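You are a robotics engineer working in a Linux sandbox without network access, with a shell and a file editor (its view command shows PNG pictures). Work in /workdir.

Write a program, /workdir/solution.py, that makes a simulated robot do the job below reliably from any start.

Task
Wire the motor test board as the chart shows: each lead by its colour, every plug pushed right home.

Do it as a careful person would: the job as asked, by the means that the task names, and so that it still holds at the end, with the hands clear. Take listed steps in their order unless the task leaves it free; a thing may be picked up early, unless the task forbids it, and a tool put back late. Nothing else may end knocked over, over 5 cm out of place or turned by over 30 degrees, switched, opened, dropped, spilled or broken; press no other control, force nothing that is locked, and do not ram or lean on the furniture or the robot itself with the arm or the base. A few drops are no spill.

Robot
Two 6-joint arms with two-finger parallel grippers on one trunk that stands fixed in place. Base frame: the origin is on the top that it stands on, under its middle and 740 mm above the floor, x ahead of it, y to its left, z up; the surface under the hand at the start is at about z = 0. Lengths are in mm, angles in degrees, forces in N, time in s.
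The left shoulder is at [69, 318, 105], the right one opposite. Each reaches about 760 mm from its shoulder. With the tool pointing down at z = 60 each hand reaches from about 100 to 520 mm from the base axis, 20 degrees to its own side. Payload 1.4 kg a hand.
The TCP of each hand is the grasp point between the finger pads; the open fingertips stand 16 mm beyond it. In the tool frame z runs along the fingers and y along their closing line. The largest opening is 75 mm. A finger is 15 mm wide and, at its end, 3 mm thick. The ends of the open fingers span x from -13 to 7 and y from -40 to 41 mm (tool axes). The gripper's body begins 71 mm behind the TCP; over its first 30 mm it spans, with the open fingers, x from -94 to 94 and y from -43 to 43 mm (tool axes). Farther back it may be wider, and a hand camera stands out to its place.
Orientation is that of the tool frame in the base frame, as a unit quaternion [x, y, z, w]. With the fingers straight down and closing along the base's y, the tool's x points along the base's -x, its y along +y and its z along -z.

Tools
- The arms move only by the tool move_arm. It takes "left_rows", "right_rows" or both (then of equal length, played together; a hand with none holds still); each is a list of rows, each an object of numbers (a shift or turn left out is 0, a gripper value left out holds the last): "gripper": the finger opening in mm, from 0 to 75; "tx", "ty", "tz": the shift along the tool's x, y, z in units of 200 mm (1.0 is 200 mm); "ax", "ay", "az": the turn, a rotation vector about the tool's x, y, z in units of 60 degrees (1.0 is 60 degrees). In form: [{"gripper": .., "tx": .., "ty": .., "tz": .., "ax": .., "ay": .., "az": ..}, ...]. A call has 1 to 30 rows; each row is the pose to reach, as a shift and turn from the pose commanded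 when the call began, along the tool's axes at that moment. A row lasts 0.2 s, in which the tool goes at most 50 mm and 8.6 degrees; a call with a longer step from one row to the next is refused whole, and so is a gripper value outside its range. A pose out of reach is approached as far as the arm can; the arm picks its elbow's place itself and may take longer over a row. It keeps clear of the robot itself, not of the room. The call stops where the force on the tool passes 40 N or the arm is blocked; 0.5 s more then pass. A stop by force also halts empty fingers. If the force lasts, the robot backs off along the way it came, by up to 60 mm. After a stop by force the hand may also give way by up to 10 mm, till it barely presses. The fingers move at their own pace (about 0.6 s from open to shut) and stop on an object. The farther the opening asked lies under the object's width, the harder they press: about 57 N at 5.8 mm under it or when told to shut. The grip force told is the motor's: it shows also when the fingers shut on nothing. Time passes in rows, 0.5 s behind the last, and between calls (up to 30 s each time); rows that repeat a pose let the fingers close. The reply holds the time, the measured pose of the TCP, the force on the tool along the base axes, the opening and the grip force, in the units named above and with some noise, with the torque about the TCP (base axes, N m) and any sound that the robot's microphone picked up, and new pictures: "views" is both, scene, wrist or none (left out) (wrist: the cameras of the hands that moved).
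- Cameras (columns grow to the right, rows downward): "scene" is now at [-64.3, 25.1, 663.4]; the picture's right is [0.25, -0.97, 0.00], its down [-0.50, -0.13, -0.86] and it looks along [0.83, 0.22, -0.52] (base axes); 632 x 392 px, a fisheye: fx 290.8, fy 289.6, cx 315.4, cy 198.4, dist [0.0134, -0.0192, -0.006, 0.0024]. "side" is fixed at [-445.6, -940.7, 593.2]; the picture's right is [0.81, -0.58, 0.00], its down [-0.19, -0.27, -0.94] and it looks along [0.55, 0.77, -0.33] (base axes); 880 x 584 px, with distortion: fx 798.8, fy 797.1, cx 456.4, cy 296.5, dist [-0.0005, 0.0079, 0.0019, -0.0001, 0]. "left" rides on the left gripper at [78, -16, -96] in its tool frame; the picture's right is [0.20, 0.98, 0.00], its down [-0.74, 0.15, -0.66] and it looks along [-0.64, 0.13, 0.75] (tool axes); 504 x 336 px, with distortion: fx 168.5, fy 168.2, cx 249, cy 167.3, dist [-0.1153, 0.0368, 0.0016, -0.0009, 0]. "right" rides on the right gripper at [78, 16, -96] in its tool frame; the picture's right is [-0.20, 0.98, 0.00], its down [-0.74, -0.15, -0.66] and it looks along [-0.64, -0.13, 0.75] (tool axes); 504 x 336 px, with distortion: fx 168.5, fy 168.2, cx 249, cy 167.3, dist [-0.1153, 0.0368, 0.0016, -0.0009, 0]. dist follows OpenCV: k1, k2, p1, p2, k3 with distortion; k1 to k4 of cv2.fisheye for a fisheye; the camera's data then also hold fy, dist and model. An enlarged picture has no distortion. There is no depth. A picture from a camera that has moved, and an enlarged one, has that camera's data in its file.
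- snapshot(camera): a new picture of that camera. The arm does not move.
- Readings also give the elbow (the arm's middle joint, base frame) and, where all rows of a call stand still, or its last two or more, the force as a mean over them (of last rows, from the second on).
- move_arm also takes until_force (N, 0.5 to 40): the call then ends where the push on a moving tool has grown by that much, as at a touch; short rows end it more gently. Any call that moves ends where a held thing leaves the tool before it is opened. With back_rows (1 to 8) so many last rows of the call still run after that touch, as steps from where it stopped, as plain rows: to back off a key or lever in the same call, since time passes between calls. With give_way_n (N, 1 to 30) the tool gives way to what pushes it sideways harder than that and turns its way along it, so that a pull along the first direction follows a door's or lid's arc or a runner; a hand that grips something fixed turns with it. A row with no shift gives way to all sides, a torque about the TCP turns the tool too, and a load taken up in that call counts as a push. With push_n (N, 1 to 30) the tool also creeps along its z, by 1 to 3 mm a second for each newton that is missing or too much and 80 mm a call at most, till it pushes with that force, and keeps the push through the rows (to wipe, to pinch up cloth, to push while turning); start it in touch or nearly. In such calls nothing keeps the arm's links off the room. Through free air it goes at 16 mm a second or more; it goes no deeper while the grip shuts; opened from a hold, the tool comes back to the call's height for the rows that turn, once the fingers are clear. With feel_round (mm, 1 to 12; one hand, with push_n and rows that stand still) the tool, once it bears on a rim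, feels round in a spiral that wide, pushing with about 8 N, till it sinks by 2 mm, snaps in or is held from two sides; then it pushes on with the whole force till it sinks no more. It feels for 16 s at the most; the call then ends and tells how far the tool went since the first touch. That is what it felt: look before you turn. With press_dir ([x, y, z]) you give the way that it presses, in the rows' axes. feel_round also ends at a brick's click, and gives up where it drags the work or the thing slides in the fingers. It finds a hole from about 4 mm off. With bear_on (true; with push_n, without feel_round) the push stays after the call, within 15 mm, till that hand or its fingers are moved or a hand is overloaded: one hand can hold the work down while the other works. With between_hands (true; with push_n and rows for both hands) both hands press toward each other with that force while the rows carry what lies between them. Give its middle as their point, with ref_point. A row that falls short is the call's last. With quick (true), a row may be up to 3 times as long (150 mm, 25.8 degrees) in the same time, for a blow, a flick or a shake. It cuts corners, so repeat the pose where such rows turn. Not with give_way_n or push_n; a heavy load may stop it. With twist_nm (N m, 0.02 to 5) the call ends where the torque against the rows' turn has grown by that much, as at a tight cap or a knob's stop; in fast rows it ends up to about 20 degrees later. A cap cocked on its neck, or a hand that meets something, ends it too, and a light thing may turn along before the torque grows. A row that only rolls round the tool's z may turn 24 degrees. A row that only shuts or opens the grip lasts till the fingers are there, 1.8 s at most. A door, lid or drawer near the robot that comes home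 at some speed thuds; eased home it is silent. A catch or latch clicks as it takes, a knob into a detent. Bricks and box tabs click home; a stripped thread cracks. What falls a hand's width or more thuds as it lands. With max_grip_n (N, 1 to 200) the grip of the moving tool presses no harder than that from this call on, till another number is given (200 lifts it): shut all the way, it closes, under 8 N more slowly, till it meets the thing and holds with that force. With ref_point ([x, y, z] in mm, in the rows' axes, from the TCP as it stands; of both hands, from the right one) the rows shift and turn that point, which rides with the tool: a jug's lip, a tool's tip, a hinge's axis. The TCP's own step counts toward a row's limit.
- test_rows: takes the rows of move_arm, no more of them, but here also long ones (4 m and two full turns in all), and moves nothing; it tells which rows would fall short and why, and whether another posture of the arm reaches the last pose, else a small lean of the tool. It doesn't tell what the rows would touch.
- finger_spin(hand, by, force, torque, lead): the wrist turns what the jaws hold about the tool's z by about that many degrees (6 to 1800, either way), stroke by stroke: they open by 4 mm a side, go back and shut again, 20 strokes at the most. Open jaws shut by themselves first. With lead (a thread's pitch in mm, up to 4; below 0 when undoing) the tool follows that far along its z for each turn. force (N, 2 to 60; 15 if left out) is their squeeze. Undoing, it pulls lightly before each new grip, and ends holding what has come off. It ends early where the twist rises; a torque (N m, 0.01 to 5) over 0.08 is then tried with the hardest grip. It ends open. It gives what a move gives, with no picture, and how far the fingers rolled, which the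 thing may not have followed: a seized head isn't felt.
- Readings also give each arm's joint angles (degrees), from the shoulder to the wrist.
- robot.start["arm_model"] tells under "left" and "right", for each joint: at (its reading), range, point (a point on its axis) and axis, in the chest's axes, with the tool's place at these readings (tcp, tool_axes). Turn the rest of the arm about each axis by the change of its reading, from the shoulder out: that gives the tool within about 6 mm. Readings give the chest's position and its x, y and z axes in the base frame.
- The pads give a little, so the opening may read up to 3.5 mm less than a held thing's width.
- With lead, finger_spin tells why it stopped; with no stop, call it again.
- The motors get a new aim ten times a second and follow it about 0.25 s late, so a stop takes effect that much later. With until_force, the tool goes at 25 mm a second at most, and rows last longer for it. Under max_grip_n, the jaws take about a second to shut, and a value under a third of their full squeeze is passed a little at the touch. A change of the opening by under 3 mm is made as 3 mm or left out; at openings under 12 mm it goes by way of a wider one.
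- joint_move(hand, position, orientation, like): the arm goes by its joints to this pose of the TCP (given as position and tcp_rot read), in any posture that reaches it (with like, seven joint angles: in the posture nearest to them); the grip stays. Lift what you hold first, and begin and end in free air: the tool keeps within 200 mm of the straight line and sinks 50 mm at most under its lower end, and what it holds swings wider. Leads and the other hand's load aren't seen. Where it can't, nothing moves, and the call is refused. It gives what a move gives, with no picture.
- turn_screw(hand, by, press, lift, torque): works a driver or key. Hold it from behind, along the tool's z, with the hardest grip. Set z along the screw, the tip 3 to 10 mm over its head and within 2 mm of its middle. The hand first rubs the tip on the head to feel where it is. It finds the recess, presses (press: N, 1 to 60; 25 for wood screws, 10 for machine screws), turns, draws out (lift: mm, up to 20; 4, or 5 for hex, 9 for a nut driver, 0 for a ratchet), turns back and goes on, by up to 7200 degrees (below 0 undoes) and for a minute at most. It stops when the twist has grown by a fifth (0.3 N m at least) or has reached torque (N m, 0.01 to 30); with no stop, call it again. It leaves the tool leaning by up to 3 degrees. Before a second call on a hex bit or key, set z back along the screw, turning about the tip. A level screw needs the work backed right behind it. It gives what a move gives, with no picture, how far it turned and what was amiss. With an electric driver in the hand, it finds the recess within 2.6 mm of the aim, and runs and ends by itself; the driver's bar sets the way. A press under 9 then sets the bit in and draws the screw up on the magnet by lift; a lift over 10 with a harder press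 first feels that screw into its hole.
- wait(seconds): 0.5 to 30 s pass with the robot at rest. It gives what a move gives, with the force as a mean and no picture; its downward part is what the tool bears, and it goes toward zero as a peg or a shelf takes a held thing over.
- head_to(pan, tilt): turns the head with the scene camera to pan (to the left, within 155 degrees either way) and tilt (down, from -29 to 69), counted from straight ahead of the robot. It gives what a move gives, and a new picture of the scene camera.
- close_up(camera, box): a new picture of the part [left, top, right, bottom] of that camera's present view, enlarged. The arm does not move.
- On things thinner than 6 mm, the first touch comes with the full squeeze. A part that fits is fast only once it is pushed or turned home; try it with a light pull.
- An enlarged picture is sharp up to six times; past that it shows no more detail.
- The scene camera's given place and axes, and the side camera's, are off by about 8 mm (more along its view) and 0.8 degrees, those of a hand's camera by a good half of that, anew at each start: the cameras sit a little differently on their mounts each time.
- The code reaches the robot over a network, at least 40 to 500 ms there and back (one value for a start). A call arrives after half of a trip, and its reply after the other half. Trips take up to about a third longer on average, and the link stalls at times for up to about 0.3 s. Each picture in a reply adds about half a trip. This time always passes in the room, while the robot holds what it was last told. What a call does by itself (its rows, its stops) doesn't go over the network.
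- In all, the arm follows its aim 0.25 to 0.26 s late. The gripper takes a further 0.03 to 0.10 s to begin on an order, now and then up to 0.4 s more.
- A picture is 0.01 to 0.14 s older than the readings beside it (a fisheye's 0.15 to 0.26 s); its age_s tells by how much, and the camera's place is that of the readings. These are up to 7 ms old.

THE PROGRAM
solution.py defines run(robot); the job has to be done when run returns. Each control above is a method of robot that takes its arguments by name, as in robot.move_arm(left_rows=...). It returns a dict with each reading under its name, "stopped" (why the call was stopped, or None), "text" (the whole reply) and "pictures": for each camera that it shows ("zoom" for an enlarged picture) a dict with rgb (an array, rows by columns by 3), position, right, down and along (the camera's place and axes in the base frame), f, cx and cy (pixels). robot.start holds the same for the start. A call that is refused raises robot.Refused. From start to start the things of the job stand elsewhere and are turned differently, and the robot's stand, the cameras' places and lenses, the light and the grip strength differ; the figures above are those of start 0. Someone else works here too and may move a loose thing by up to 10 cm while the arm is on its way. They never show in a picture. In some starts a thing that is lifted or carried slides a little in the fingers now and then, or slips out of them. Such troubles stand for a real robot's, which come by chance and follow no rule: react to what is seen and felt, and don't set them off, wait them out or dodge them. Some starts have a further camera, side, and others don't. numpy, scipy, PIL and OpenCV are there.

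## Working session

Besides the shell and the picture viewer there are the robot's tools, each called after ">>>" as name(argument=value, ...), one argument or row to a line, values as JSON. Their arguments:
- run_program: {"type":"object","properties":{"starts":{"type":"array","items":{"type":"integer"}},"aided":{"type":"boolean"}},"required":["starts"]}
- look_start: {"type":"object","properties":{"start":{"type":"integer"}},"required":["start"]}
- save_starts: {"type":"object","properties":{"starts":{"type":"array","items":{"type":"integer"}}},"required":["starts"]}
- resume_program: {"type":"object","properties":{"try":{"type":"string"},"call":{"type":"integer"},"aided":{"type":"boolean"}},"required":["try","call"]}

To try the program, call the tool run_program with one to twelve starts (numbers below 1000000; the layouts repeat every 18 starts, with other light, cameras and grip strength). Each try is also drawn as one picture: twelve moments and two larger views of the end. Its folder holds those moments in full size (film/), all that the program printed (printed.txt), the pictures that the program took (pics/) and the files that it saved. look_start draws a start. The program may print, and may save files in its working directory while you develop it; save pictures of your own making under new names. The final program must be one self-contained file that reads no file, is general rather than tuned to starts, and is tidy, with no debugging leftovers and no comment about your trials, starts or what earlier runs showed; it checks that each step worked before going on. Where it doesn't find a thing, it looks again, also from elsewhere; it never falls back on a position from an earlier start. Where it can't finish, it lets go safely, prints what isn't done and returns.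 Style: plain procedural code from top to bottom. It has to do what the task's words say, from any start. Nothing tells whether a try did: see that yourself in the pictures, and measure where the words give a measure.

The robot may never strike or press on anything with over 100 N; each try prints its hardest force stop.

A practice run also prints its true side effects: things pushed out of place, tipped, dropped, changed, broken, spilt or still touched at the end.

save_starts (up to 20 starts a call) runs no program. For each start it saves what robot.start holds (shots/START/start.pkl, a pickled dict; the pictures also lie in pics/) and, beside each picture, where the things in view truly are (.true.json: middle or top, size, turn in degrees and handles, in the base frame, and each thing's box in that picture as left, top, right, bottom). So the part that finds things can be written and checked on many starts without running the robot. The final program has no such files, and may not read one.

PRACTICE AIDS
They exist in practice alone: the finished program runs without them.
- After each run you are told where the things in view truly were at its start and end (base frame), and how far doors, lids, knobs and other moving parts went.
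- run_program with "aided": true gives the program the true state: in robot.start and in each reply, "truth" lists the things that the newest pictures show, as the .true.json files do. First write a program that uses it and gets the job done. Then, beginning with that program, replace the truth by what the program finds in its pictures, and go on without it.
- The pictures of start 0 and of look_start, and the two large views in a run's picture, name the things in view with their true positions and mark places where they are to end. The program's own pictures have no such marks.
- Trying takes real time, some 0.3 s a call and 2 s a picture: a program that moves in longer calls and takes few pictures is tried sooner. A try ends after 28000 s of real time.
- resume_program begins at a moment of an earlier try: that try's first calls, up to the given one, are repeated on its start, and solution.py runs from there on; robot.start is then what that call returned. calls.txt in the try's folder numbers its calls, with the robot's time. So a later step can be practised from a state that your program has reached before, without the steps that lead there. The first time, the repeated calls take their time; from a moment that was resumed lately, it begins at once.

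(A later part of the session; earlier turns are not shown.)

>>> run_program(
  starts=[92,93,94,95,96,97,98,99],
  aided=false,
)

```text
start 92: the program ran to its end; ended at 2002 s after 1235 calls; force stops 0; side effects: none; picture: runs/066_start92/film.png
truly, at the start (base frame, mm): red lead middle [209.0, 579.0, 3.0]; red plug middle [214.0, 494.0, 6.0], turned 17.0 degrees; red plug middle [254.0, 507.0, 6.0], turned -162.0 degrees; black lead middle [293.0, 634.0, 3.0]; black plug middle [293.0, 549.0, 6.0], turned 14.0 degrees; black plug middle [333.0, 560.0, 6.0], turned -165.0 degrees; blue lead middle [470.0, 516.0, 3.0]; blue plug middle [445.0, 435.0, 6.0], turned -3.0 degrees; blue plug middle [487.0, 433.0, 6.0], turned 178.0 degrees; yellow lead middle [586.0, 600.0, 3.0]; yellow plug middle [531.0, 535.0, 6.0], turned -27.0 degrees; yellow plug middle [569.0, 517.0, 6.0], turned 154.0 degrees; green lead middle [472.0, -463.0, 3.0]; green plug middle [425.0, -393.0, 6.0], turned -160.0 degrees; green plug middle [465.0, -379.0, 6.0], turned 19.0 degrees; white lead middle [625.0, -414.0, 3.0]
truly, at the end (base frame, mm): red lead middle [242.0, 64.0, 59.0]; red plug middle [241.0, 17.0, 44.0], turned 99.0 degrees; red plug middle [254.0, 146.0, 44.0], turned 119.0 degrees; black lead middle [287.0, -16.0, 67.0]; black plug middle [234.0, -51.0, 44.0], turned 144.0 degrees; black plug middle [317.0, 49.0, 44.0], turned -158.0 degrees; blue lead middle [422.0, 159.0, 84.0]; blue plug middle [366.0, 123.0, 44.0], turned 84.0 degrees; blue plug middle [443.0, 151.0, 44.0], turned 137.0 degrees; yellow lead middle [426.0, 61.0, 104.0]; yellow plug middle [436.0, 76.0, 44.0], turned 172.0 degrees; yellow plug middle [361.0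, 73.0, 44.0], turned -149.0 degrees; green lead middle [400.0, -3.0, 72.0]; green plug middle [428.0, 0.0, 44.0], turned 118.0 degrees; green plug middle [356.0, 17.0, 44.0], turned -131.0 degrees; white lead middle [390.0, -73.0, 67.0]
green lead: the plug has slipped in the fingers
white lead: the fingers did not close on the plug alone
white lead: the fingers did not close on the plug alone
The board is wired as the chart shows.

start 93: the program ran to its end; ended at 1833 s after 1257 calls; force stops 1, the hardest at 40 N; side effects: none; picture: runs/066_start93/film.png
truly, at the start (base frame, mm): red lead middle [127.0, 495.0, 3.0]; red plug middle [112.0, 412.0, 6.0], turned 3.0 degrees; red plug middle [153.0, 415.0, 6.0], turned -175.0 degrees; black lead middle [307.0, 409.0, 3.0]; black plug middle [321.0, 325.0, 6.0], turned 23.0 degrees; black plug middle [359.0, 342.0, 6.0], turned -156.0 degrees; blue lead middle [483.0, 404.0, 3.0]; blue plug middle [453.0, 325.0, 6.0], turned -7.0 degrees; blue plug middle [495.0, 321.0, 6.0], turned 174.0 degrees; yellow lead middle [603.0, 412.0, 3.0]; yellow plug middle [567.0, 336.0, 6.0], turned -11.0 degrees; yellow plug middle [609.0, 328.0, 6.0], turned 170.0 degrees; green lead middle [438.0, -551.0, 3.0]; green plug middle [413.0, -470.0, 6.0], turned -177.0 degrees; green plug middle [455.0, -468.0, 6.0], turned 3.0 degrees; white lead middle [604.0, -550.0, 3.0]
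truly, at the end (base frame, mm): red lead middle [305.0, -16.0, 72.0]; red plug middle [265.0, -71.0, 44.0], turned 11.0 degrees; red plug middle [266.0, 58.0, 44.0], turned 152.0 degrees; black lead middle [324.0, -78.0, 60.0]; black plug middle [265.0, -139.0, 44.0], turned 61.0 degrees; black plug middle [337.0, -31.0, 44.0], turned 109.0 degrees; blue lead middle [436.0, 62.0, 76.0]; blue plug middle [379.0, 46.0, 44.0], turned 75.0 degrees; blue plug middle [454.0, 81.0, 44.0], turned 129.0 degrees; yellow lead middle [438.0, -24.0, 81.0]; yellow plug middle [453.0, 6.0, 44.0], turned 164.0 degrees; yellow plug middle [379.0, -4.0, 44.0], turned -21.0 degrees; green lead middle [435.0, -42.0, 97.0]; green plug middle [453.0, -70.0, 44.0], turned 9.0 degrees; green plug middle [379.0, -60.0, 44.0], turned -167.0 degrees; white lead middle [430.0, -153.0, 75.0]
white lead: the fingers did not close on the plug alone
white lead: the plug cannot be stood up
black lead: the plug cannot be stood up
Pressing home: the fingers did not close on the plug in socket POWER
The board is wired as the chart shows.

start 94: the program ran to its end; ended at 1204 s after 951 calls; force stops 0; side effects: none; picture: runs/066_start94/film.png
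truly, at the start (base frame, mm): red lead middle [209.0, 629.0, 3.0]; red plug middle [157.0, 562.0, 6.0], turned -24.0 degrees; red plug middle [195.0, 545.0, 6.0], turned 157.0 degrees; black lead middle [292.0, 651.0, 3.0]; black plug middle [277.0, 568.0, 6.0], turned 3.0 degrees; black plug middle [320.0, 571.0, 6.0], turned -173.0 degrees; blue lead middle [287.0, 553.0, 3.0]; blue plug middle [317.0, 474.0, 6.0], turned 34.0 degrees; blue plug middle [351.0, 498.0, 6.0], turned -144.0 degrees; yellow lead middle [547.0, 502.0, 3.0]; yellow plug middle [532.0, 419.0, 6.0], turned 4.0 degrees; yellow plug middle [574.0, 422.0, 6.0], turned -175.0 degrees; green lead middle [376.0, -387.0, 3.0]; green plug middle [377.0, -304.0, 7.0], turned -57.0 degrees; green plug middle [420.0, -313.0, 6.0], turned 165.0 degrees; white lead middle [590.0, -499.0, 3.0]
truly, at the end (base frame, mm): red lead middle [251.0, 82.0, 57.0]; red plug middle [248.0, 38.0, 44.0], turned 102.0 degrees; red plug middle [238.0, 168.0, 44.0], turned -176.0 degrees; black lead middle [302.0, 12.0, 70.0]; black plug middle [252.0, -30.0, 44.0], turned 143.0 degrees; black plug middle [317.0, 83.0, 44.0], turned -109.0 degrees; blue lead middle [418.0, 164.0, 91.0]; blue plug middle [353.0, 164.0, 44.0], turned 87.0 degrees; blue plug middle [424.0, 205.0, 44.0], turned -173.0 degrees; yellow lead middle [416.0, 101.0, 104.0]; yellow plug middle [429.0, 129.0, 44.0], turned 132.0 degrees; yellow plug middle [356.0, 114.0, 44.0], turned 170.0 degrees; green lead middle [378.0, -359.0, 3.0]; green plug middle [386.0, -263.0, 7.0], turned -51.0 degrees; green plug middle [430.0, -305.0, 6.0], turned 164.0 degrees; white lead middle [410.0, 22.0, 72.0]
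green lead: it is caught in a cloth and would drag it out of place
Not done: green into C, green into 3.

start 95: the program ran to its end; ended at 1815 s after 1373 calls; force stops 1, the hardest at 40 N; side effects: none; picture: runs/066_start95/film.png
truly, at the start (base frame, mm): red lead middle [154.0, 804.0, 3.0]; red plug middle [145.0, 720.0, 6.0], turned 8.0 degrees; red plug middle [186.0, 727.0, 6.0], turned -171.0 degrees; black lead middle [438.0, 722.0, 3.0]; black plug middle [381.0, 660.0, 6.0], turned -29.0 degrees; black plug middle [417.0, 640.0, 6.0], turned 153.0 degrees; blue lead middle [299.0, 743.0, 3.0]; blue plug middle [289.0, 659.0, 6.0], turned 7.0 degrees; blue plug middle [330.0, 664.0, 6.0], turned -172.0 degrees; yellow lead middle [521.0, 681.0, 3.0]; yellow plug middle [471.0, 612.0, 6.0], turned -22.0 degrees; yellow plug middle [510.0, 597.0, 6.0], turned 159.0 degrees; green lead middle [389.0, -213.0, 3.0]; green plug middle [378.0, -129.0, 6.0], turned 173.0 degrees; green plug middle [419.0, -134.0, 6.0], turned -7.0 degrees; white lead middle [462.0, -288.0, 3.0]
truly, at the end (base frame, mm): red lead middle [223.0, 262.0, 70.0]; red plug middle [195.0, 324.0, 44.0], turned -109.0 degrees; red plug middle [207.0, 194.0, 44.0], turned 73.0 degrees; black lead middle [262.0, 192.0, 61.0]; black plug middle [212.0, 127.0, 44.0], turned 155.0 degrees; black plug middle [274.0, 241.0, 44.0], turned -128.0 degrees; blue lead middle [373.0, 335.0, 90.0]; blue plug middle [380.0, 364.0, 44.0], turned -146.0 degrees; blue plug middle [309.0, 322.0, 44.0], turned -61.0 degrees; yellow lead middle [369.0, 253.0, 62.0]; yellow plug middle [387.0, 289.0, 44.0], turned -114.0 degrees; yellow plug middle [314.0, 272.0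, 44.0], turned -29.0 degrees; green lead middle [382.0, 187.0, 72.0]; green plug middle [319.0, 216.0, 44.0], turned 93.0 degrees; green plug middle [393.0, 213.0, 44.0], turned -18.0 degrees; white lead middle [379.0, 115.0, 76.0]
green lead: the fingers did not close on the plug in socket C
green lead: the plug cannot be stood up
white lead: the plug has slipped in the fingers
Pressing home: the arm does not follow
The board is wired as the chart shows.

start 96: the program ran to its end; ended at 2003 s after 1316 calls; force stops 1, the hardest at 40 N; side effects: none; picture: runs/066_start96/film.png
truly, at the start (base frame, mm): red lead middle [220.0, 514.0, 3.0]; red plug middle [183.0, 438.0, 6.0], turned -13.0 degrees; red plug middle [224.0, 430.0, 6.0], turned 168.0 degrees; black lead middle [384.0, 409.0, 3.0]; black plug middle [357.0, 329.0, 6.0], turned -5.0 degrees; black plug middle [399.0, 325.0, 6.0], turned 176.0 degrees; blue lead middle [464.0, 413.0, 3.0]; blue plug middle [458.0, 338.0, 6.0], turned -7.0 degrees; blue plug middle [500.0, 333.0, 6.0], turned 173.0 degrees; yellow lead middle [485.0, 550.0, 3.0]; yellow plug middle [451.0, 473.0, 6.0], turned 97.0 degrees; yellow plug middle [493.0, 466.0, 6.0], turned 172.0 degrees; green lead middle [435.0, -514.0, 3.0]; green plug middle [408.0, -434.0, 6.0], turned -175.0 degrees; green plug middle [450.0, -430.0, 6.0], turned 4.0 degrees; white lead middle [602.0, -539.0, 3.0]
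truly, at the end (base frame, mm): red lead middle [283.0, -42.0, 64.0]; red plug middle [250.0, 23.0, 44.0], turned 145.0 degrees; red plug middle [252.0, -106.0, 44.0], turned -171.0 degrees; black lead middle [331.0, -128.0, 64.0]; black plug middle [324.0, -65.0, 45.0], turned 152.0 degrees; black plug middle [254.0, -174.0, 44.0], turned -143.0 degrees; blue lead middle [413.0, 55.0, 68.0]; blue plug middle [364.0, 14.0, 44.0], turned 116.0 degrees; blue plug middle [437.0, 51.0, 44.0], turned 125.0 degrees; yellow lead middle [421.0, -9.0, 77.0]; yellow plug middle [365.0, -36.0, 44.0], turned 154.0 degrees; yellow plug middle [438.0, -25.0, 44.0], turned -121.0 degrees; green lead middle [421.0, -68.0, 58.0]; green plug middle [366.0, -92.0, 44.0], turned 59.0 degrees; green plug middle [440.0, -101.0, 44.0], turned 51.0 degrees; white lead middle [417.0, -171.0, 58.0]
white lead: the plug has slipped in the fingers
white lead: the fingers did not close on the plug alone
white lead: the fingers did not close on the plug alone
Pressing home: the fingers did not close on the plug in socket 3
Pressing home: the fingers did not close on the plug in socket 4
Pressing home: the fingers did not close on the plug in socket 3
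The board is wired as the chart shows.

start 97: the program ran to its end; ended at 1814 s after 1223 calls; force stops 1, the hardest at 40 N; side effects: none; picture: runs/066_start97/film.png
truly, at the start (base frame, mm): red lead middle [185.0, 653.0, 3.0]; red plug middle [148.0, 577.0, 6.0], turned -12.0 degrees; red plug middle [189.0, 568.0, 6.0], turned 169.0 degrees; black lead middle [329.0, 645.0, 3.0]; black plug middle [287.0, 572.0, 6.0], turned -16.0 degrees; black plug middle [327.0, 561.0, 6.0], turned 165.0 degrees; blue lead middle [476.0, 570.0, 3.0]; blue plug middle [459.0, 506.0, 6.0], turned -28.0 degrees; blue plug middle [497.0, 486.0, 6.0], turned 153.0 degrees; yellow lead middle [564.0, 648.0, 3.0]; yellow plug middle [499.0, 594.0, 6.0], turned -24.0 degrees; yellow plug middle [533.0, 570.0, 6.0], turned 145.0 degrees; green lead middle [372.0, -342.0, 4.0]; green plug middle [369.0, -258.0, 7.0], turned -60.0 degrees; green plug middle [410.0, -265.0, 6.0], turned 166.0 degrees; white lead middle [438.0, -417.0, 3.0]
truly, at the end (base frame, mm): red lead middle [233.0, 129.0, 75.0]; red plug middle [242.0, 216.0, 44.0], turned -165.0 degrees; red plug middle [244.0, 87.0, 44.0], turned -74.0 degrees; black lead middle [303.0, 64.0, 72.0]; black plug middle [245.0, 18.0, 44.0], turned 145.0 degrees; black plug middle [315.0, 127.0, 44.0], turned -149.0 degrees; blue lead middle [401.0, 249.0, 62.0]; blue plug middle [357.0, 206.0, 44.0], turned -175.0 degrees; blue plug middle [430.0, 243.0, 44.0], turned 150.0 degrees; yellow lead middle [428.0, 169.0, 68.0]; yellow plug middle [431.0, 167.0, 44.0], turned -178.0 degrees; yellow plug middle [358.0, 156.0, 44.0], turned 175.0 degrees; green lead middle [378.0, -302.0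, 5.0]; green plug middle [378.0, -210.0, 9.0], turned -53.0 degrees; green plug middle [429.0, -242.0, 6.0], turned 162.0 degrees; white lead middle [407.0, 47.0, 69.0]
green lead: it is caught in a cloth and would drag it out of place
blue lead: stopped in row 1 (left hand): the held thing left the tool; the commanded pose is now the measured one
blue lead: the fingers did not close on the plug alone
blue lead: the plug has slipped in the fingers
white lead: the fingers did not close on the plug alone
Not done: green into C, green into 3.

start 98: the program ran to its end; ended at 3581 s after 2349 calls; force stops 2, the hardest at 40 N; side effects: rig board was pushed out of place; dust cloth was pushed out of place; picture: runs/066_start98/film.png
truly, at the start (base frame, mm): red lead middle [198.0, 600.0, 3.0]; red plug middle [148.0, 531.0, 6.0], turned -22.0 degrees; red plug middle [187.0, 516.0, 6.0], turned 159.0 degrees; black lead middle [396.0, 502.0, 3.0]; black plug middle [333.0, 446.0, 6.0], turned -34.0 degrees; black plug middle [368.0, 423.0, 6.0], turned 147.0 degrees; blue lead middle [543.0, 522.0, 3.0]; blue plug middle [494.0, 453.0, 6.0], turned -22.0 degrees; blue plug middle [533.0, 438.0, 6.0], turned 159.0 degrees; yellow lead middle [508.0, 610.0, 3.0]; yellow plug middle [454.0, 546.0, 6.0], turned -26.0 degrees; yellow plug middle [492.0, 527.0, 6.0], turned 155.0 degrees; green lead middle [404.0, -451.0, 4.0]; green plug middle [427.0, -371.0, 7.0], turned -99.0 degrees; green plug middle [466.0, -392.0, 6.0], turned 149.0 degrees; white lead middle [419.0, -383.0, 3.0]
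truly, at the end (base frame, mm): red lead middle [263.0, 582.0, 3.0]; red plug middle [252.0, 503.0, 6.0], turned -173.0 degrees; red plug middle [267.0, 499.0, 6.0], turned -8.0 degrees; black lead middle [401.0, 537.0, 3.0]; black plug middle [335.0, 487.0, 6.0], turned -42.0 degrees; black plug middle [348.0, 478.0, 6.0], turned -56.0 degrees; blue lead middle [160.0, 180.0, 20.0]; blue plug middle [247.0, 243.0, 28.0], turned -150.0 degrees; blue plug middle [136.0, 125.0, 6.0], turned 14.0 degrees; yellow lead middle [130.0, 484.0, 37.0]; yellow plug middle [192.0, 432.0, 44.0], turned -31.0 degrees; yellow plug middle [25.0, 445.0, 6.0], turned 118.0 degrees; green lead middle [321.0, 356.0, 46.0]; green plug middle [349.0, 345.0, 18.0], turned -57.0 degrees; green plug middle [266.0, 412.0, 44.0], turned 137.0 degrees; white lead middle [421.0, -380.0, 3.0]
yellow lead: the plug does not show clearly
yellow lead: the plug has slipped in the fingers
yellow lead: the plug does not go into socket 2
yellow lead: the plug has slipped in the fingers
yellow lead: stopped in row 1 (left hand): the held thing left the tool; the commanded pose is now the measured one
yellow lead: the fingers did not close on the plug alone
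yellow lead: the plug does not come out of socket B
yellow lead: stopped in row 5 (left hand): the held thing left the tool; the commanded pose is now the measured one
yellow lead: the fingers did not close on the plug alone
yellow lead: the fingers did not close on the plug alone
yellow lead: the fingers did not close on the plug alone
yellow lead: the plug is not where it seemed to be
yellow lead: stopped in row 1 (left hand): the held thing left the tool; the commanded pose is now the measured one
yellow lead: the plug has come out of socket B
yellow lead: stopped in row 10 (left hand): the force on the tool passed its limit at 40 N (the readings are from after the stop); the commanded pose is now the measured one
yellow lead: the fingers did not close on the plug alone
green lead: the plug has slipped in the fingers
green lead: the fingers did not close on the plug alone
green lead: stopped in row 1 (left hand): the held thing left the tool; the commanded pose is now the measured one
green lead: the plug is not where it seemed to be
green lead: the fingers did not close on the plug alone
blue lead: the arm does not follow
blue lead: the plug cannot be stood up
blue lead: the plug has slipped in the fingers
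blue lead: stopped in row 30 (left hand): the force on the tool passed its limit at 40 N (the readings are from after the stop); the commanded pose is now the measured one
blue lead: the plug cannot be stood up
blue lead: stopped in row 1 (left hand): the held thing left the tool; the commanded pose is now the measured one
blue lead: there is nowhere to put the plug down
blue lead: the plug cannot be stood up
blue lead: the plug cannot be stood up
blue lead: the plug cannot be stood up
blue lead: the plug has slipped in the fingers
blue lead: the plug cannot be stood up
Not done: blue into A, blue into 1, yellow into 2, green into 3, white into D, white into 4, black into FUSE OUT, black into POWER, red into BATTERY, red into FUSE IN.

start 99: the program ran to its end; ended at 2096 s after 1450 calls; force stops 1, the hardest at 40 N; side effects: none; picture: runs/066_start99/film.png
truly, at the start (base frame, mm): red lead middle [155.0, 516.0, 3.0]; red plug middle [153.0, 432.0, 6.0], turned 12.0 degrees; red plug middle [194.0, 441.0, 6.0], turned -167.0 degrees; black lead middle [312.0, 469.0, 3.0]; black plug middle [271.0, 395.0, 6.0], turned -15.0 degrees; black plug middle [312.0, 385.0, 6.0], turned 166.0 degrees; blue lead middle [490.0, 428.0, 3.0]; blue plug middle [466.0, 347.0, 6.0], turned -3.0 degrees; blue plug middle [508.0, 345.0, 6.0], turned 178.0 degrees; yellow lead middle [505.0, 489.0, 4.0]; yellow plug middle [482.0, 407.0, 6.0], turned -7.0 degrees; yellow plug middle [523.0, 406.0, 6.0], turned -2.0 degrees; green lead middle [454.0, -535.0, 3.0]; green plug middle [434.0, -453.0, 6.0], turned -180.0 degrees; green plug middle [476.0, -453.0, 6.0], turned -1.0 degrees; white lead middle [568.0, -617.0, 3.0]
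truly, at the end (base frame, mm): red lead middle [261.0, 0.0, 69.0]; red plug middle [271.0, 78.0, 44.0], turned 157.0 degrees; red plug middle [269.0, -51.0, 44.0], turned -36.0 degrees; black lead middle [324.0, -45.0, 75.0]; black plug middle [268.0, -119.0, 44.0], turned 145.0 degrees; black plug middle [341.0, -13.0, 44.0], turned -112.0 degrees; blue lead middle [437.0, 103.0, 85.0]; blue plug middle [385.0, 64.0, 44.0], turned 79.0 degrees; blue plug middle [460.0, 99.0, 44.0], turned 132.0 degrees; yellow lead middle [446.0, 43.0, 69.0]; yellow plug middle [459.0, 23.0, 44.0], turned 168.0 degrees; yellow plug middle [384.0, 14.0, 44.0], turned 70.0 degrees; green lead middle [451.0, -58.0, 61.0]; green plug middle [384.0, -41.0, 44.0], turned 60.0 degrees; green plug middle [457.0, -53.0, 44.0], turned 13.0 degrees; white lead middle [448.0, -81.0, 65.0]
yellow lead: the plug does not show clearly
yellow lead: the plug has slipped in the fingers
red lead: the plug has slipped in the fingers
red lead: the fingers did not close on the plug alone
red lead: the fingers did not close on the plug alone
red lead: stopped in row 1 (left hand): the force on the tool passed its limit at 40 N (the readings are from after the stop); the commanded pose is now the measured one
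Pressing home: the fingers did not close on the plug in socket C
Pressing home: the fingers did not close on the plug in socket C
The board is wired as the chart shows.
```

```bash
cd /workdir; cat ends.py; cat zm.py; OMP_NUM_THREADS=1 python3 ends.py 066
```

```text
import sys,glob,cv2,numpy as np
ims=[]
for d in sorted(glob.glob('runs/'+sys.argv[1]+'_*'),key=lambda d:int(d.split('start')[1])):
    F=sorted(glob.glob(d+'/pics/*_zoom.png'),key=lambda f:int(f.split('/')[-1].split('_')[0]))
    im=cv2.imread(F[-1]);h,w=im.shape[:2];im=im[int(.06*h):int(.84*h),int(.11*w):int(.89*w)]
    im=cv2.resize(im,(420,420),interpolation=cv2.INTER_AREA);cv2.putText(im,d[5:],(3,14),0,.5,(0,255,255),2);ims.append(im)
while len(ims)%4: ims.append(np.zeros_like(ims[0]))
cv2.imwrite('v/a.png',np.vstack([np.hstack(ims[i:i+4]) for i in range(0,len(ims),4)]))
# python3 zm.py RUN a b [kind] : the zoom pictures a..b of a run; kind = h(ead) or w(rist); numbered with their call
import sys,glob,json,cv2,numpy as np,os
d=glob.glob('runs/'+sys.argv[1]+'*')[0];a,b=int(sys.argv[2]),int(sys.argv[3]);kind=(sys.argv[4:]or['hw'])[0]
calls=[l.split() for l in open(d+'/calls.txt')];cu=[(int(c[0]),c[1]) for c in calls if c[3]=='close_up']
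F=sorted(glob.glob(d+'/pics/*_zoom.png'),key=lambda f:int(f.split('/')[-1].split('_')[0]));print(len(F),len(cu))
H=int(os.environ.get('H',200));ims=[]
for f,(n,t) in zip(F,cu):
    if not a<=n<=b: continue
    j=json.load(open(f[:-3]+'json'));k='h' if j['position'][2]>550 else 'w'
    if k not in kind: continue
    im=cv2.imread(f);im=cv2.resize(im,(int(im.shape[1]*H/im.shape[0]),H),interpolation=cv2.INTER_AREA);cv2.putText(im,f'{n} t{t}',(3,14),0,.5,(0,255,255),2);ims.append(im)
W=1600;rows=[[]]
for im in ims:
    if sum(i.shape[1] for i in rows[-1])+im.shape[1]>W: rows.append([])
    rows[-1].append(im)
cv2.imwrite('v/a.png',np.vstack([np.hstack(r+[np.zeros((H,W-sum(i.shape[1] for i in r),3),np.uint8)]) for r in rows]));print(len(ims))
```

View /workdir/v/a.png

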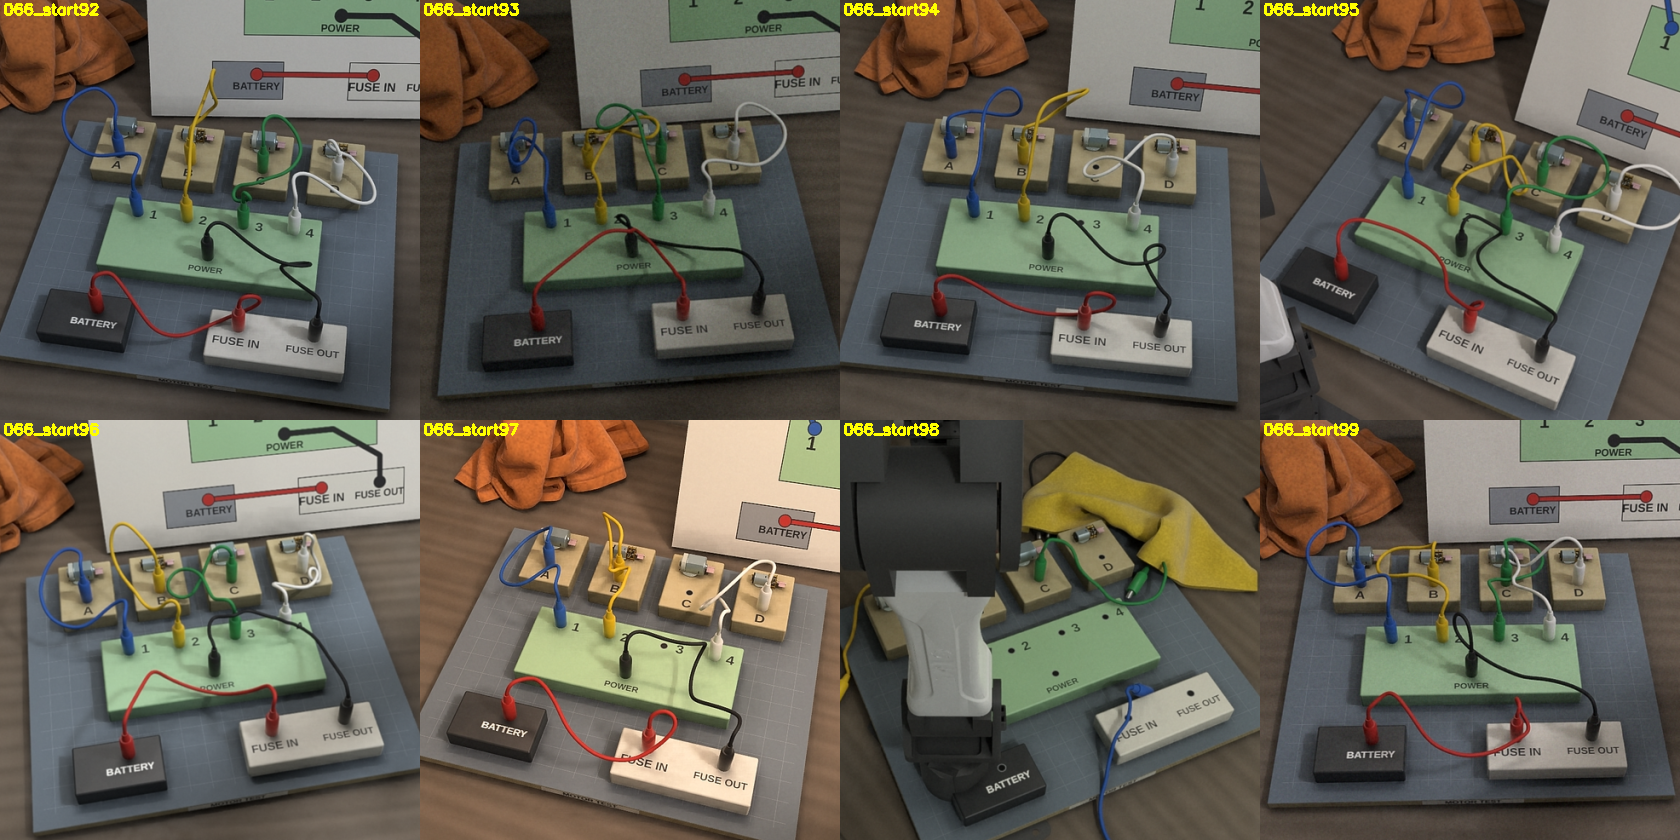

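View /workdir/runs/066_start98/film.png

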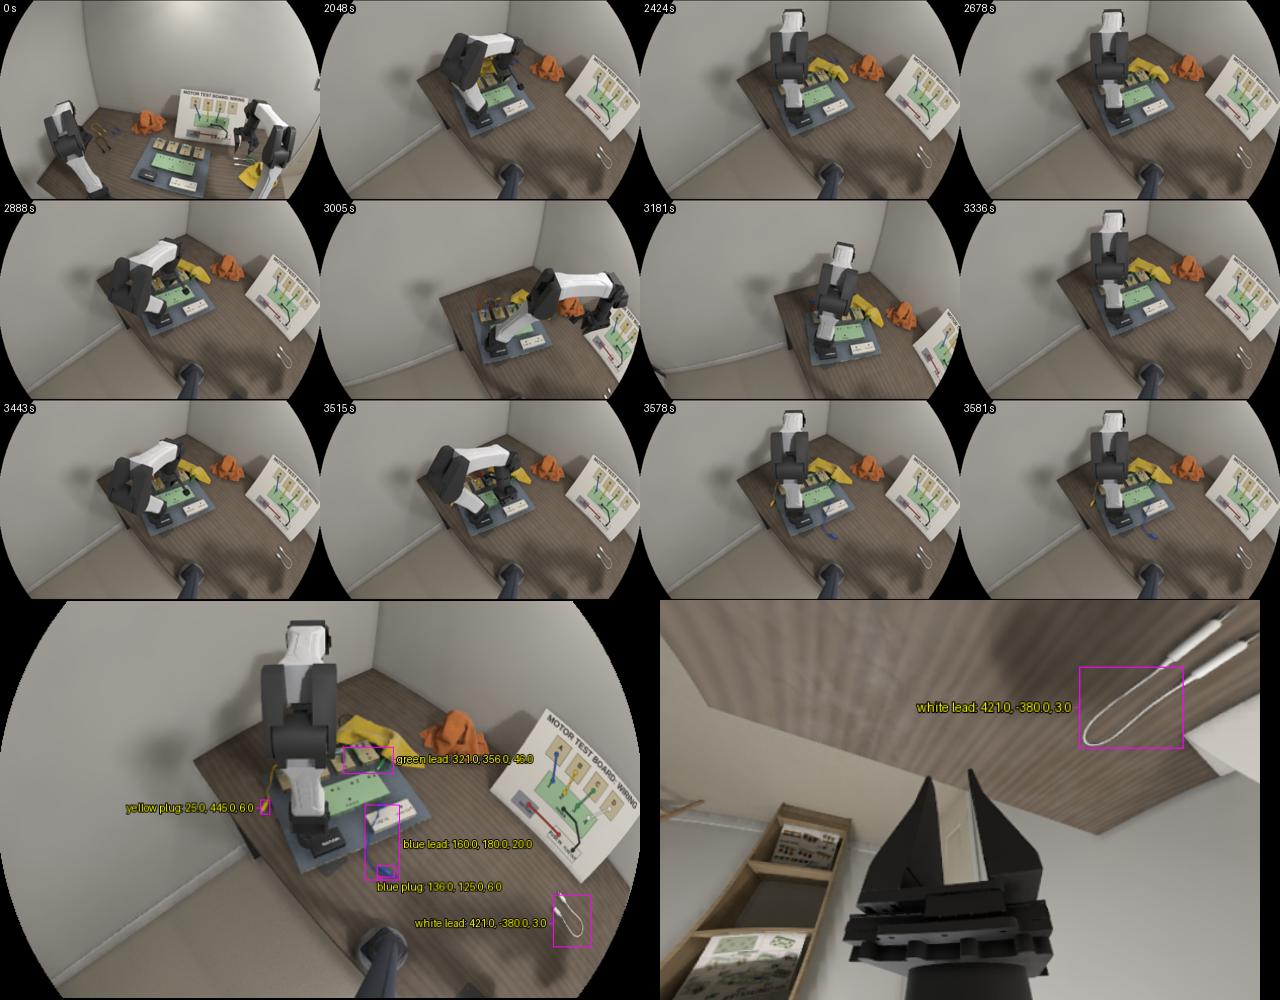

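```bash
cd /workdir && H=150 OMP_NUM_THREADS=1 python3 zm.py 066_start98 100 1000 h; head -c 600 runs/066_start98/calls.txt; grep -n -i "stop\|heard" runs/066_start98/calls.txt | cut -c1-200 | head -20
```

```text
424 424
77
1 1.4 s head_to
2 1.6 s close_up
3 5.1 s move_arm
4 5.9 s joint_move
5 9.4 s move_arm
6 10.2 s joint_move
7 11.6 s head_to
8 11.8 s close_up
9 13.4 s head_to
10 13.6 s close_up
11 15.8 s head_to
12 16.0 s close_up
13 17.9 s head_to
14 18.1 s close_up
15 25.1 s move_arm
16 27.5 s move_arm
17 28.6 s wait
18 28.8 s close_up
19 32.7 s move_arm
20 33.8 s wait
21 34.0 s close_up
22 36.7 s move_arm
23 37.8 s wait
24 37.9 s close_up
25 40.2 s move_arm
26 41.4 s wait
27 41.5 s close_up
28 44.4 s move_arm
29 45.5 s wait
30 45.7 s close_up
31 49.6 s move_arm
32 50.7 s wait
33 50.9 s close_up
34 55.0 s mo
```

View /workdir/v/a.png

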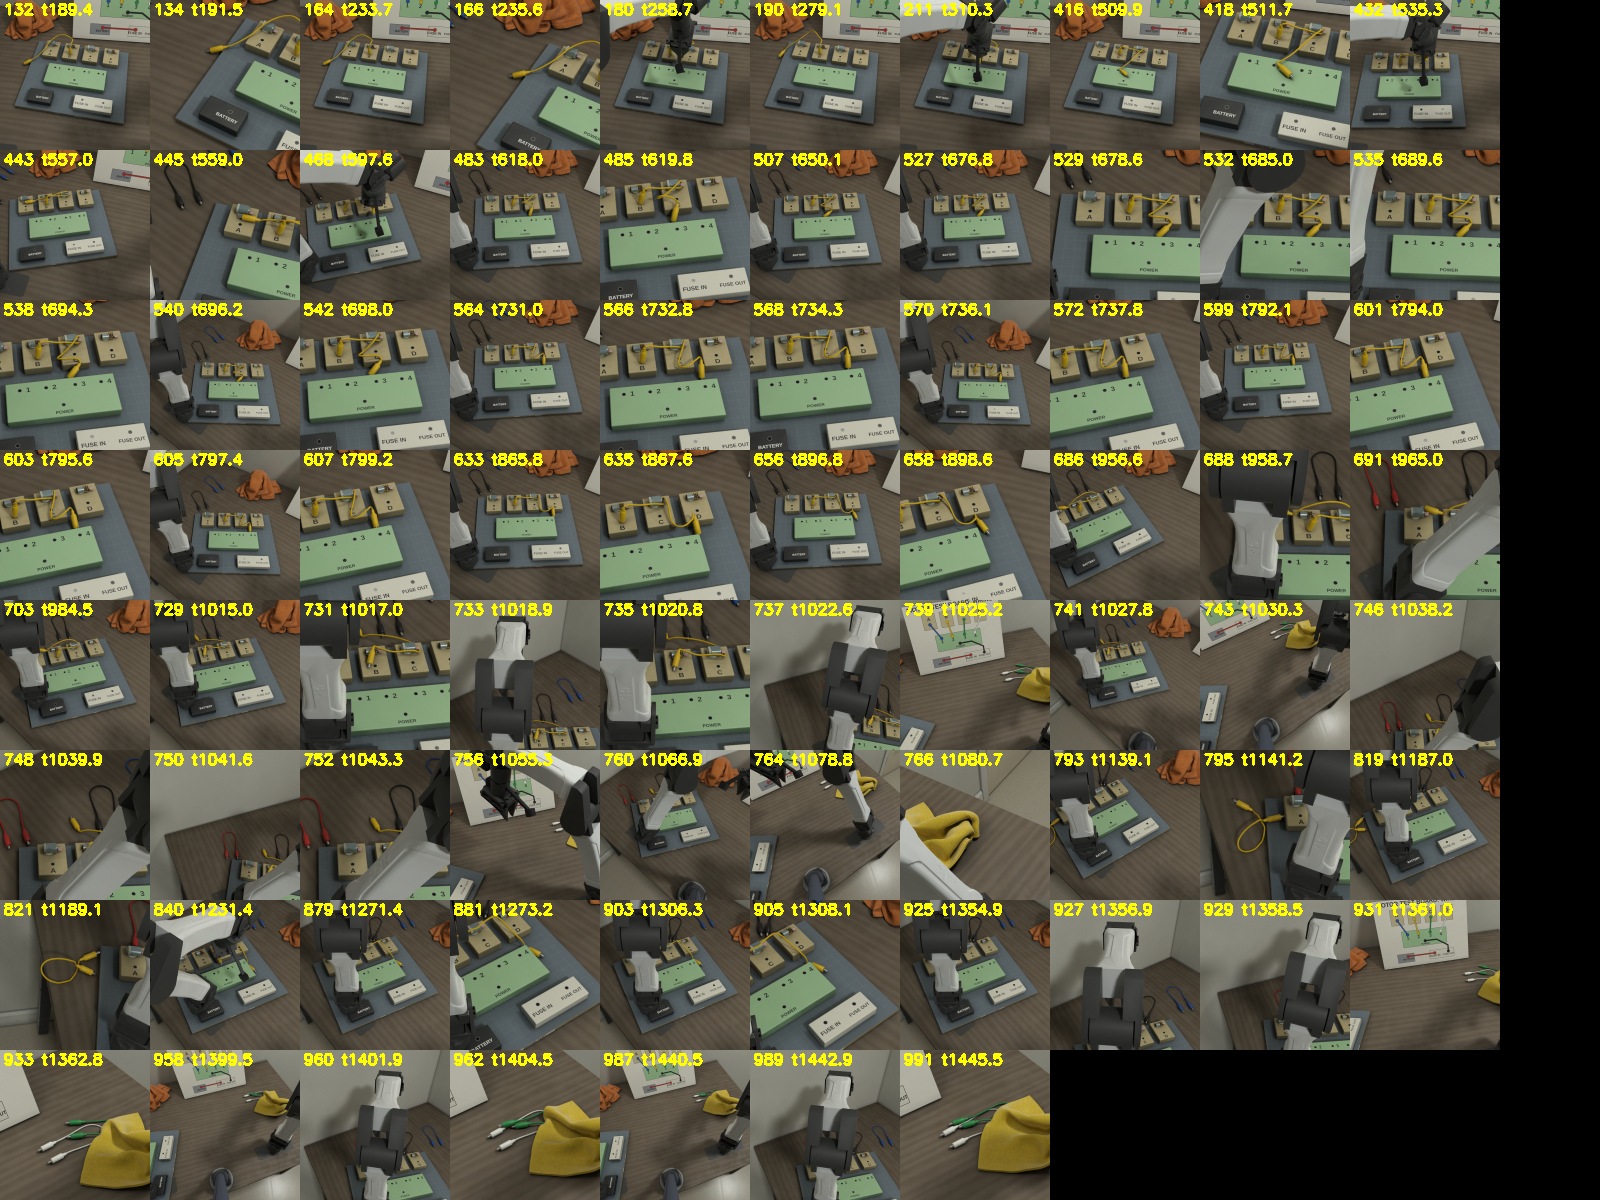

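```bash
cd /workdir && H=390 OMP_NUM_THREADS=1 python3 zm.py 066_start98 416 486 h; sed -n 428,446p runs/066_start98/calls.txt | tr '\n' ';'; echo; sed -n 115,229p src/p2_arm.py; grep -n "slipped in the fingers" -B32 -A12 src/p5_job.py | cut -d- -f2- | head -90
```

```text
424 424
8
428 527.9 s move_arm;429 529.4 s move_arm;430 533.9 s move_arm;431 535.1 s head_to;432 535.3 s close_up;433 535.8 s close_up;434 537.4 s move_arm;435 537.6 s close_up;436 539.4 s move_arm;437 545.5 s move_arm;438 546.6 s move_arm;439 547.6 s move_arm;440 549.0 s move_arm;441 555.6 s move_arm;442 556.8 s head_to;443 557.0 s close_up;444 558.8 s head_to;445 559.0 s close_up;446 567.9 s move_arm;
    """Let the arm come to rest in free air and see that it stands where it was told to."""
    call(job, "wait", seconds=0.5)
    if (np.abs(job["command"][hand] - read_joints(job, hand)) > 1.5 * FRICTION + 0.5).any():
        anchor(job, hand)


def as_rows(job, hand, path):
    """The rows that take the present command through a list of motor angles."""
    origin, axes = pose_of(hand, job["command"][hand])
    poses = [pose_of(hand, joints) for joints in path]
    rows = [np.r_[(position - origin) @ axes / 200, turn_between(axes, rotation) / 60] for position, rotation in poses]
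    return [dict(zip(("tx", "ty", "tz", "ax", "ay", "az"), row.tolist())) for row in rows]


def would_obey(job, hand, aim):
    """Whether the robot would take a command in full; it cuts one short that leads into its own body."""
    rows = as_rows(job, hand, np.linspace(job["command"][hand], np.clip(aim, *COMMAND_RANGE), 7)[1:])
    short_rows = call(job, "test_rows", **{hand + "_rows": rows})["text"].partition("(")[0]
    return str(len(rows)) not in short_rows


def drive(job, hand, aims, step=40.0, grip=None, **options):
    """Command a list of motor angles in turn, in rows of at most step mm."""
    path = [job["command"][hand]]
    for aim in aims:
        for count in itertools.count(1):
            between = np.linspace(path[-1], np.clip(aim, *COMMAND_RANGE), count + 1)
            poses = [pose_of(hand, joints) for joints in between]
            if all(length(b[0] - a[0]) <= step and length(turn_between(a[1], b[1])) <= 8.3
                   for a, b in zip(poses, poses[1:])):
                break
        path += list(between[1:])
    for first in range(1, len(path), 30):
        rows = as_rows(job, hand, path[first:first + 30])
        job["command"][hand] = path[first + len(rows) - 1]
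        if grip is not None:
            rows[0]["gripper"] = float(grip)
        reply = call(job, "move_arm", **{hand + "_rows": rows}, **options)
        if reply["stopped"]:
            anchor(job, hand)
            raise Trouble(reply["stopped"])


def move(job, hand, poses, **options):
    """Take the real tool through poses, leading each joint by what its friction holds back."""
    last, aims = read_joints(job, hand), []
    for pose in poses:
        joints = motor_angles(job, hand, pose)
        aims.append(joints + FRICTION * np.clip((joints - last) / 0.15, -1, 1))
        last = joints
    drive(job, hand, aims, **options)
    if np.abs(job["command"][hand] - read_joints(job, hand)).max() > 12:
        anchor(job, hand)
        raise Trouble("the arm does not follow")


def line(start, end, step=25.0):
    """Poses along the straight way from one pose (left out) to another."""
    spin = turn_between(start[1], end[1])
    count = int(max(length(end[0] - start[0]) / step, length(spin) / 7)) + 1
    return [(start[0] + part * (end[0] - start[0]), start[1] @ turn(part * spin))
            for part in np.arange(1, count + 1) / count]


def slide(job, hand, pose, step=25.0, **options):
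    move(job, hand, line(true_pose(job, hand), pose, step), **options)


def press_on(job, hand, pose):
    """Step toward a pose against a resistance, keeping up the load that each joint bears already."""
    joints, aim = read_joints(job, hand), motor_angles(job, hand, pose)
    lead = job["command"][hand] - joints
    load = np.clip(lead - np.clip(lead, -FRICTION, FRICTION), -MOST_LOAD, MOST_LOAD)
    drive(job, hand, [aim + load + FRICTION * np.clip((aim - joints) / 0.15, -1, 1)], step=12)


def tool_point(pose, point):
    return pose[0] + pose[1] @ point


def pushing(hand, joints, point, force):
    """The command that makes a point of the tool push with a force while the motors stand at these angles."""
    return joints + levers(hand, joints, tool_point(pose_of(hand, joints), point)) @ force / 1000 / STIFFNESS


def come_down(job, hand, point, target, tolerance, beyond):
    """Aim a point of the tool at a target with the wrist, then lower it there from the shoulder."""
    for tries_left in range(7, -1, -1):
        joints, command = read_joints(job, hand), job["command"][hand].copy()
        arms = np.radians(levers(hand, joints, tool_point(pose_of(hand, joints), point))[[1, 3, 4]])
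        change = np.linalg.solve(arms.T, target - tool_point(true_pose(job, hand), point))
        misses = np.abs(change[1:]) * length(arms[1:])
        if misses.max() < tolerance or not tries_left:
            break
        for joint, angle, miss in zip((3, 4), change[1:], misses):
            if miss >= tolerance:
                lead = max(FRICTION[joint], np.sign(angle) * (command[joint] - joints[joint]))
                command[joint] = joints[joint] + np.clip(angle + np.sign(angle) * lead, -5, 5)
        drive(job, hand, [command])
    joints[1] += change[0] + FRICTION[1] + min(beyond / length(arms[0]), beyond / 5)
    drive(job, hand, [joints], step=8)


def relax(job, hand):
    drive(job, hand, [read_joints(job, hand)])


def set_grip(job, hand, opening, force=200):
    drive(job, hand, [job["command"][hand]], grip=opening, max_grip_n=force)


def opening(job, hand):
    return job["reply"][hand + "_opening"]


        if left < 2.5 + 4 * jerky - beyond:
            break
        ahead = max(left - (3 if jerky and left < 16 else 7), -2 - beyond)
        position, rotation = pose = swing_pose(held, wall, min(np.interp(left, outs, parts) + 0.08, 1))
        press_on(job, hand, (position + (ahead - out(pose)) * wall[1], rotation))
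    set_grip(job, hand, 0)
    slide(job, hand, (true_pose(job, hand)[0] + 6 * wall[1] + 24 * UP, rotation), 12)


def firmly_held(job, hand, held, farthest=14.5):
    x, _, z = hinge(held)
    return holds_plug(job, hand) and -12 < x < 4.5 and -1 < z < farthest and 1 < held_angle(held) < 106


def swings_safely(held):
    """Whether a plug's hinge keeps clear of the pads' edges, above all of the sloping one that it creeps toward."""
    x, _, z = hinge(held)
    return z < 13.7 and z - x < 15.5


def see_held(job, hand, colour, expected):
    """The held plug and the views that show it; in doubt, the hand shows it against other backgrounds too."""
    views = []
    for looks_left in range(2, -1, -1):
        views.append(look_at_held(job, hand, expected))
        held, clearness = fit_held(views, colour, expected, 3, 8)
        if not looks_left or clearness > 0.5 and (len(views) > 1 or length(pin_end(held) - pin_end(expected)) < 7):
            break
        position, rotation = true_pose(job, hand)
        travel(job, hand, true_pose(job, hand, raised(job, hand, (position, rotation), position[2] + 22)))
    job["held"] = held
    if clearness < 0.27 or not firmly_held(job, hand, held):
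265:        raise Trouble("the plug has slipped in the fingers")
    return held, views


def find_wall(job, hand, held, near):
    """A spot on a block's side, near a place, where a hand can swing its plug: (spot, normal)."""
    sides = []
    for x0, x1, y0, y1, _ in BLOCKS:
        sides += [((x, y), azimuth) for x, azimuth in ((x0, 180), (x1, 0)) for y in np.arange(y0 + 14, y1 - 13, 12)]
        sides += [((x, y), azimuth) for y, azimuth in ((y0, -90), (y1, 90)) for x in np.arange(x0 + 14, x1 - 13, 10)]
    walls = [(from_board(job["board"], at_height(place, TOP - 9)), direction(azimuth + job["board"][2]))
             for place, azimuth in sides]
    for wall in sorted(walls, key=lambda wall: length(wall[0] - near)):
```

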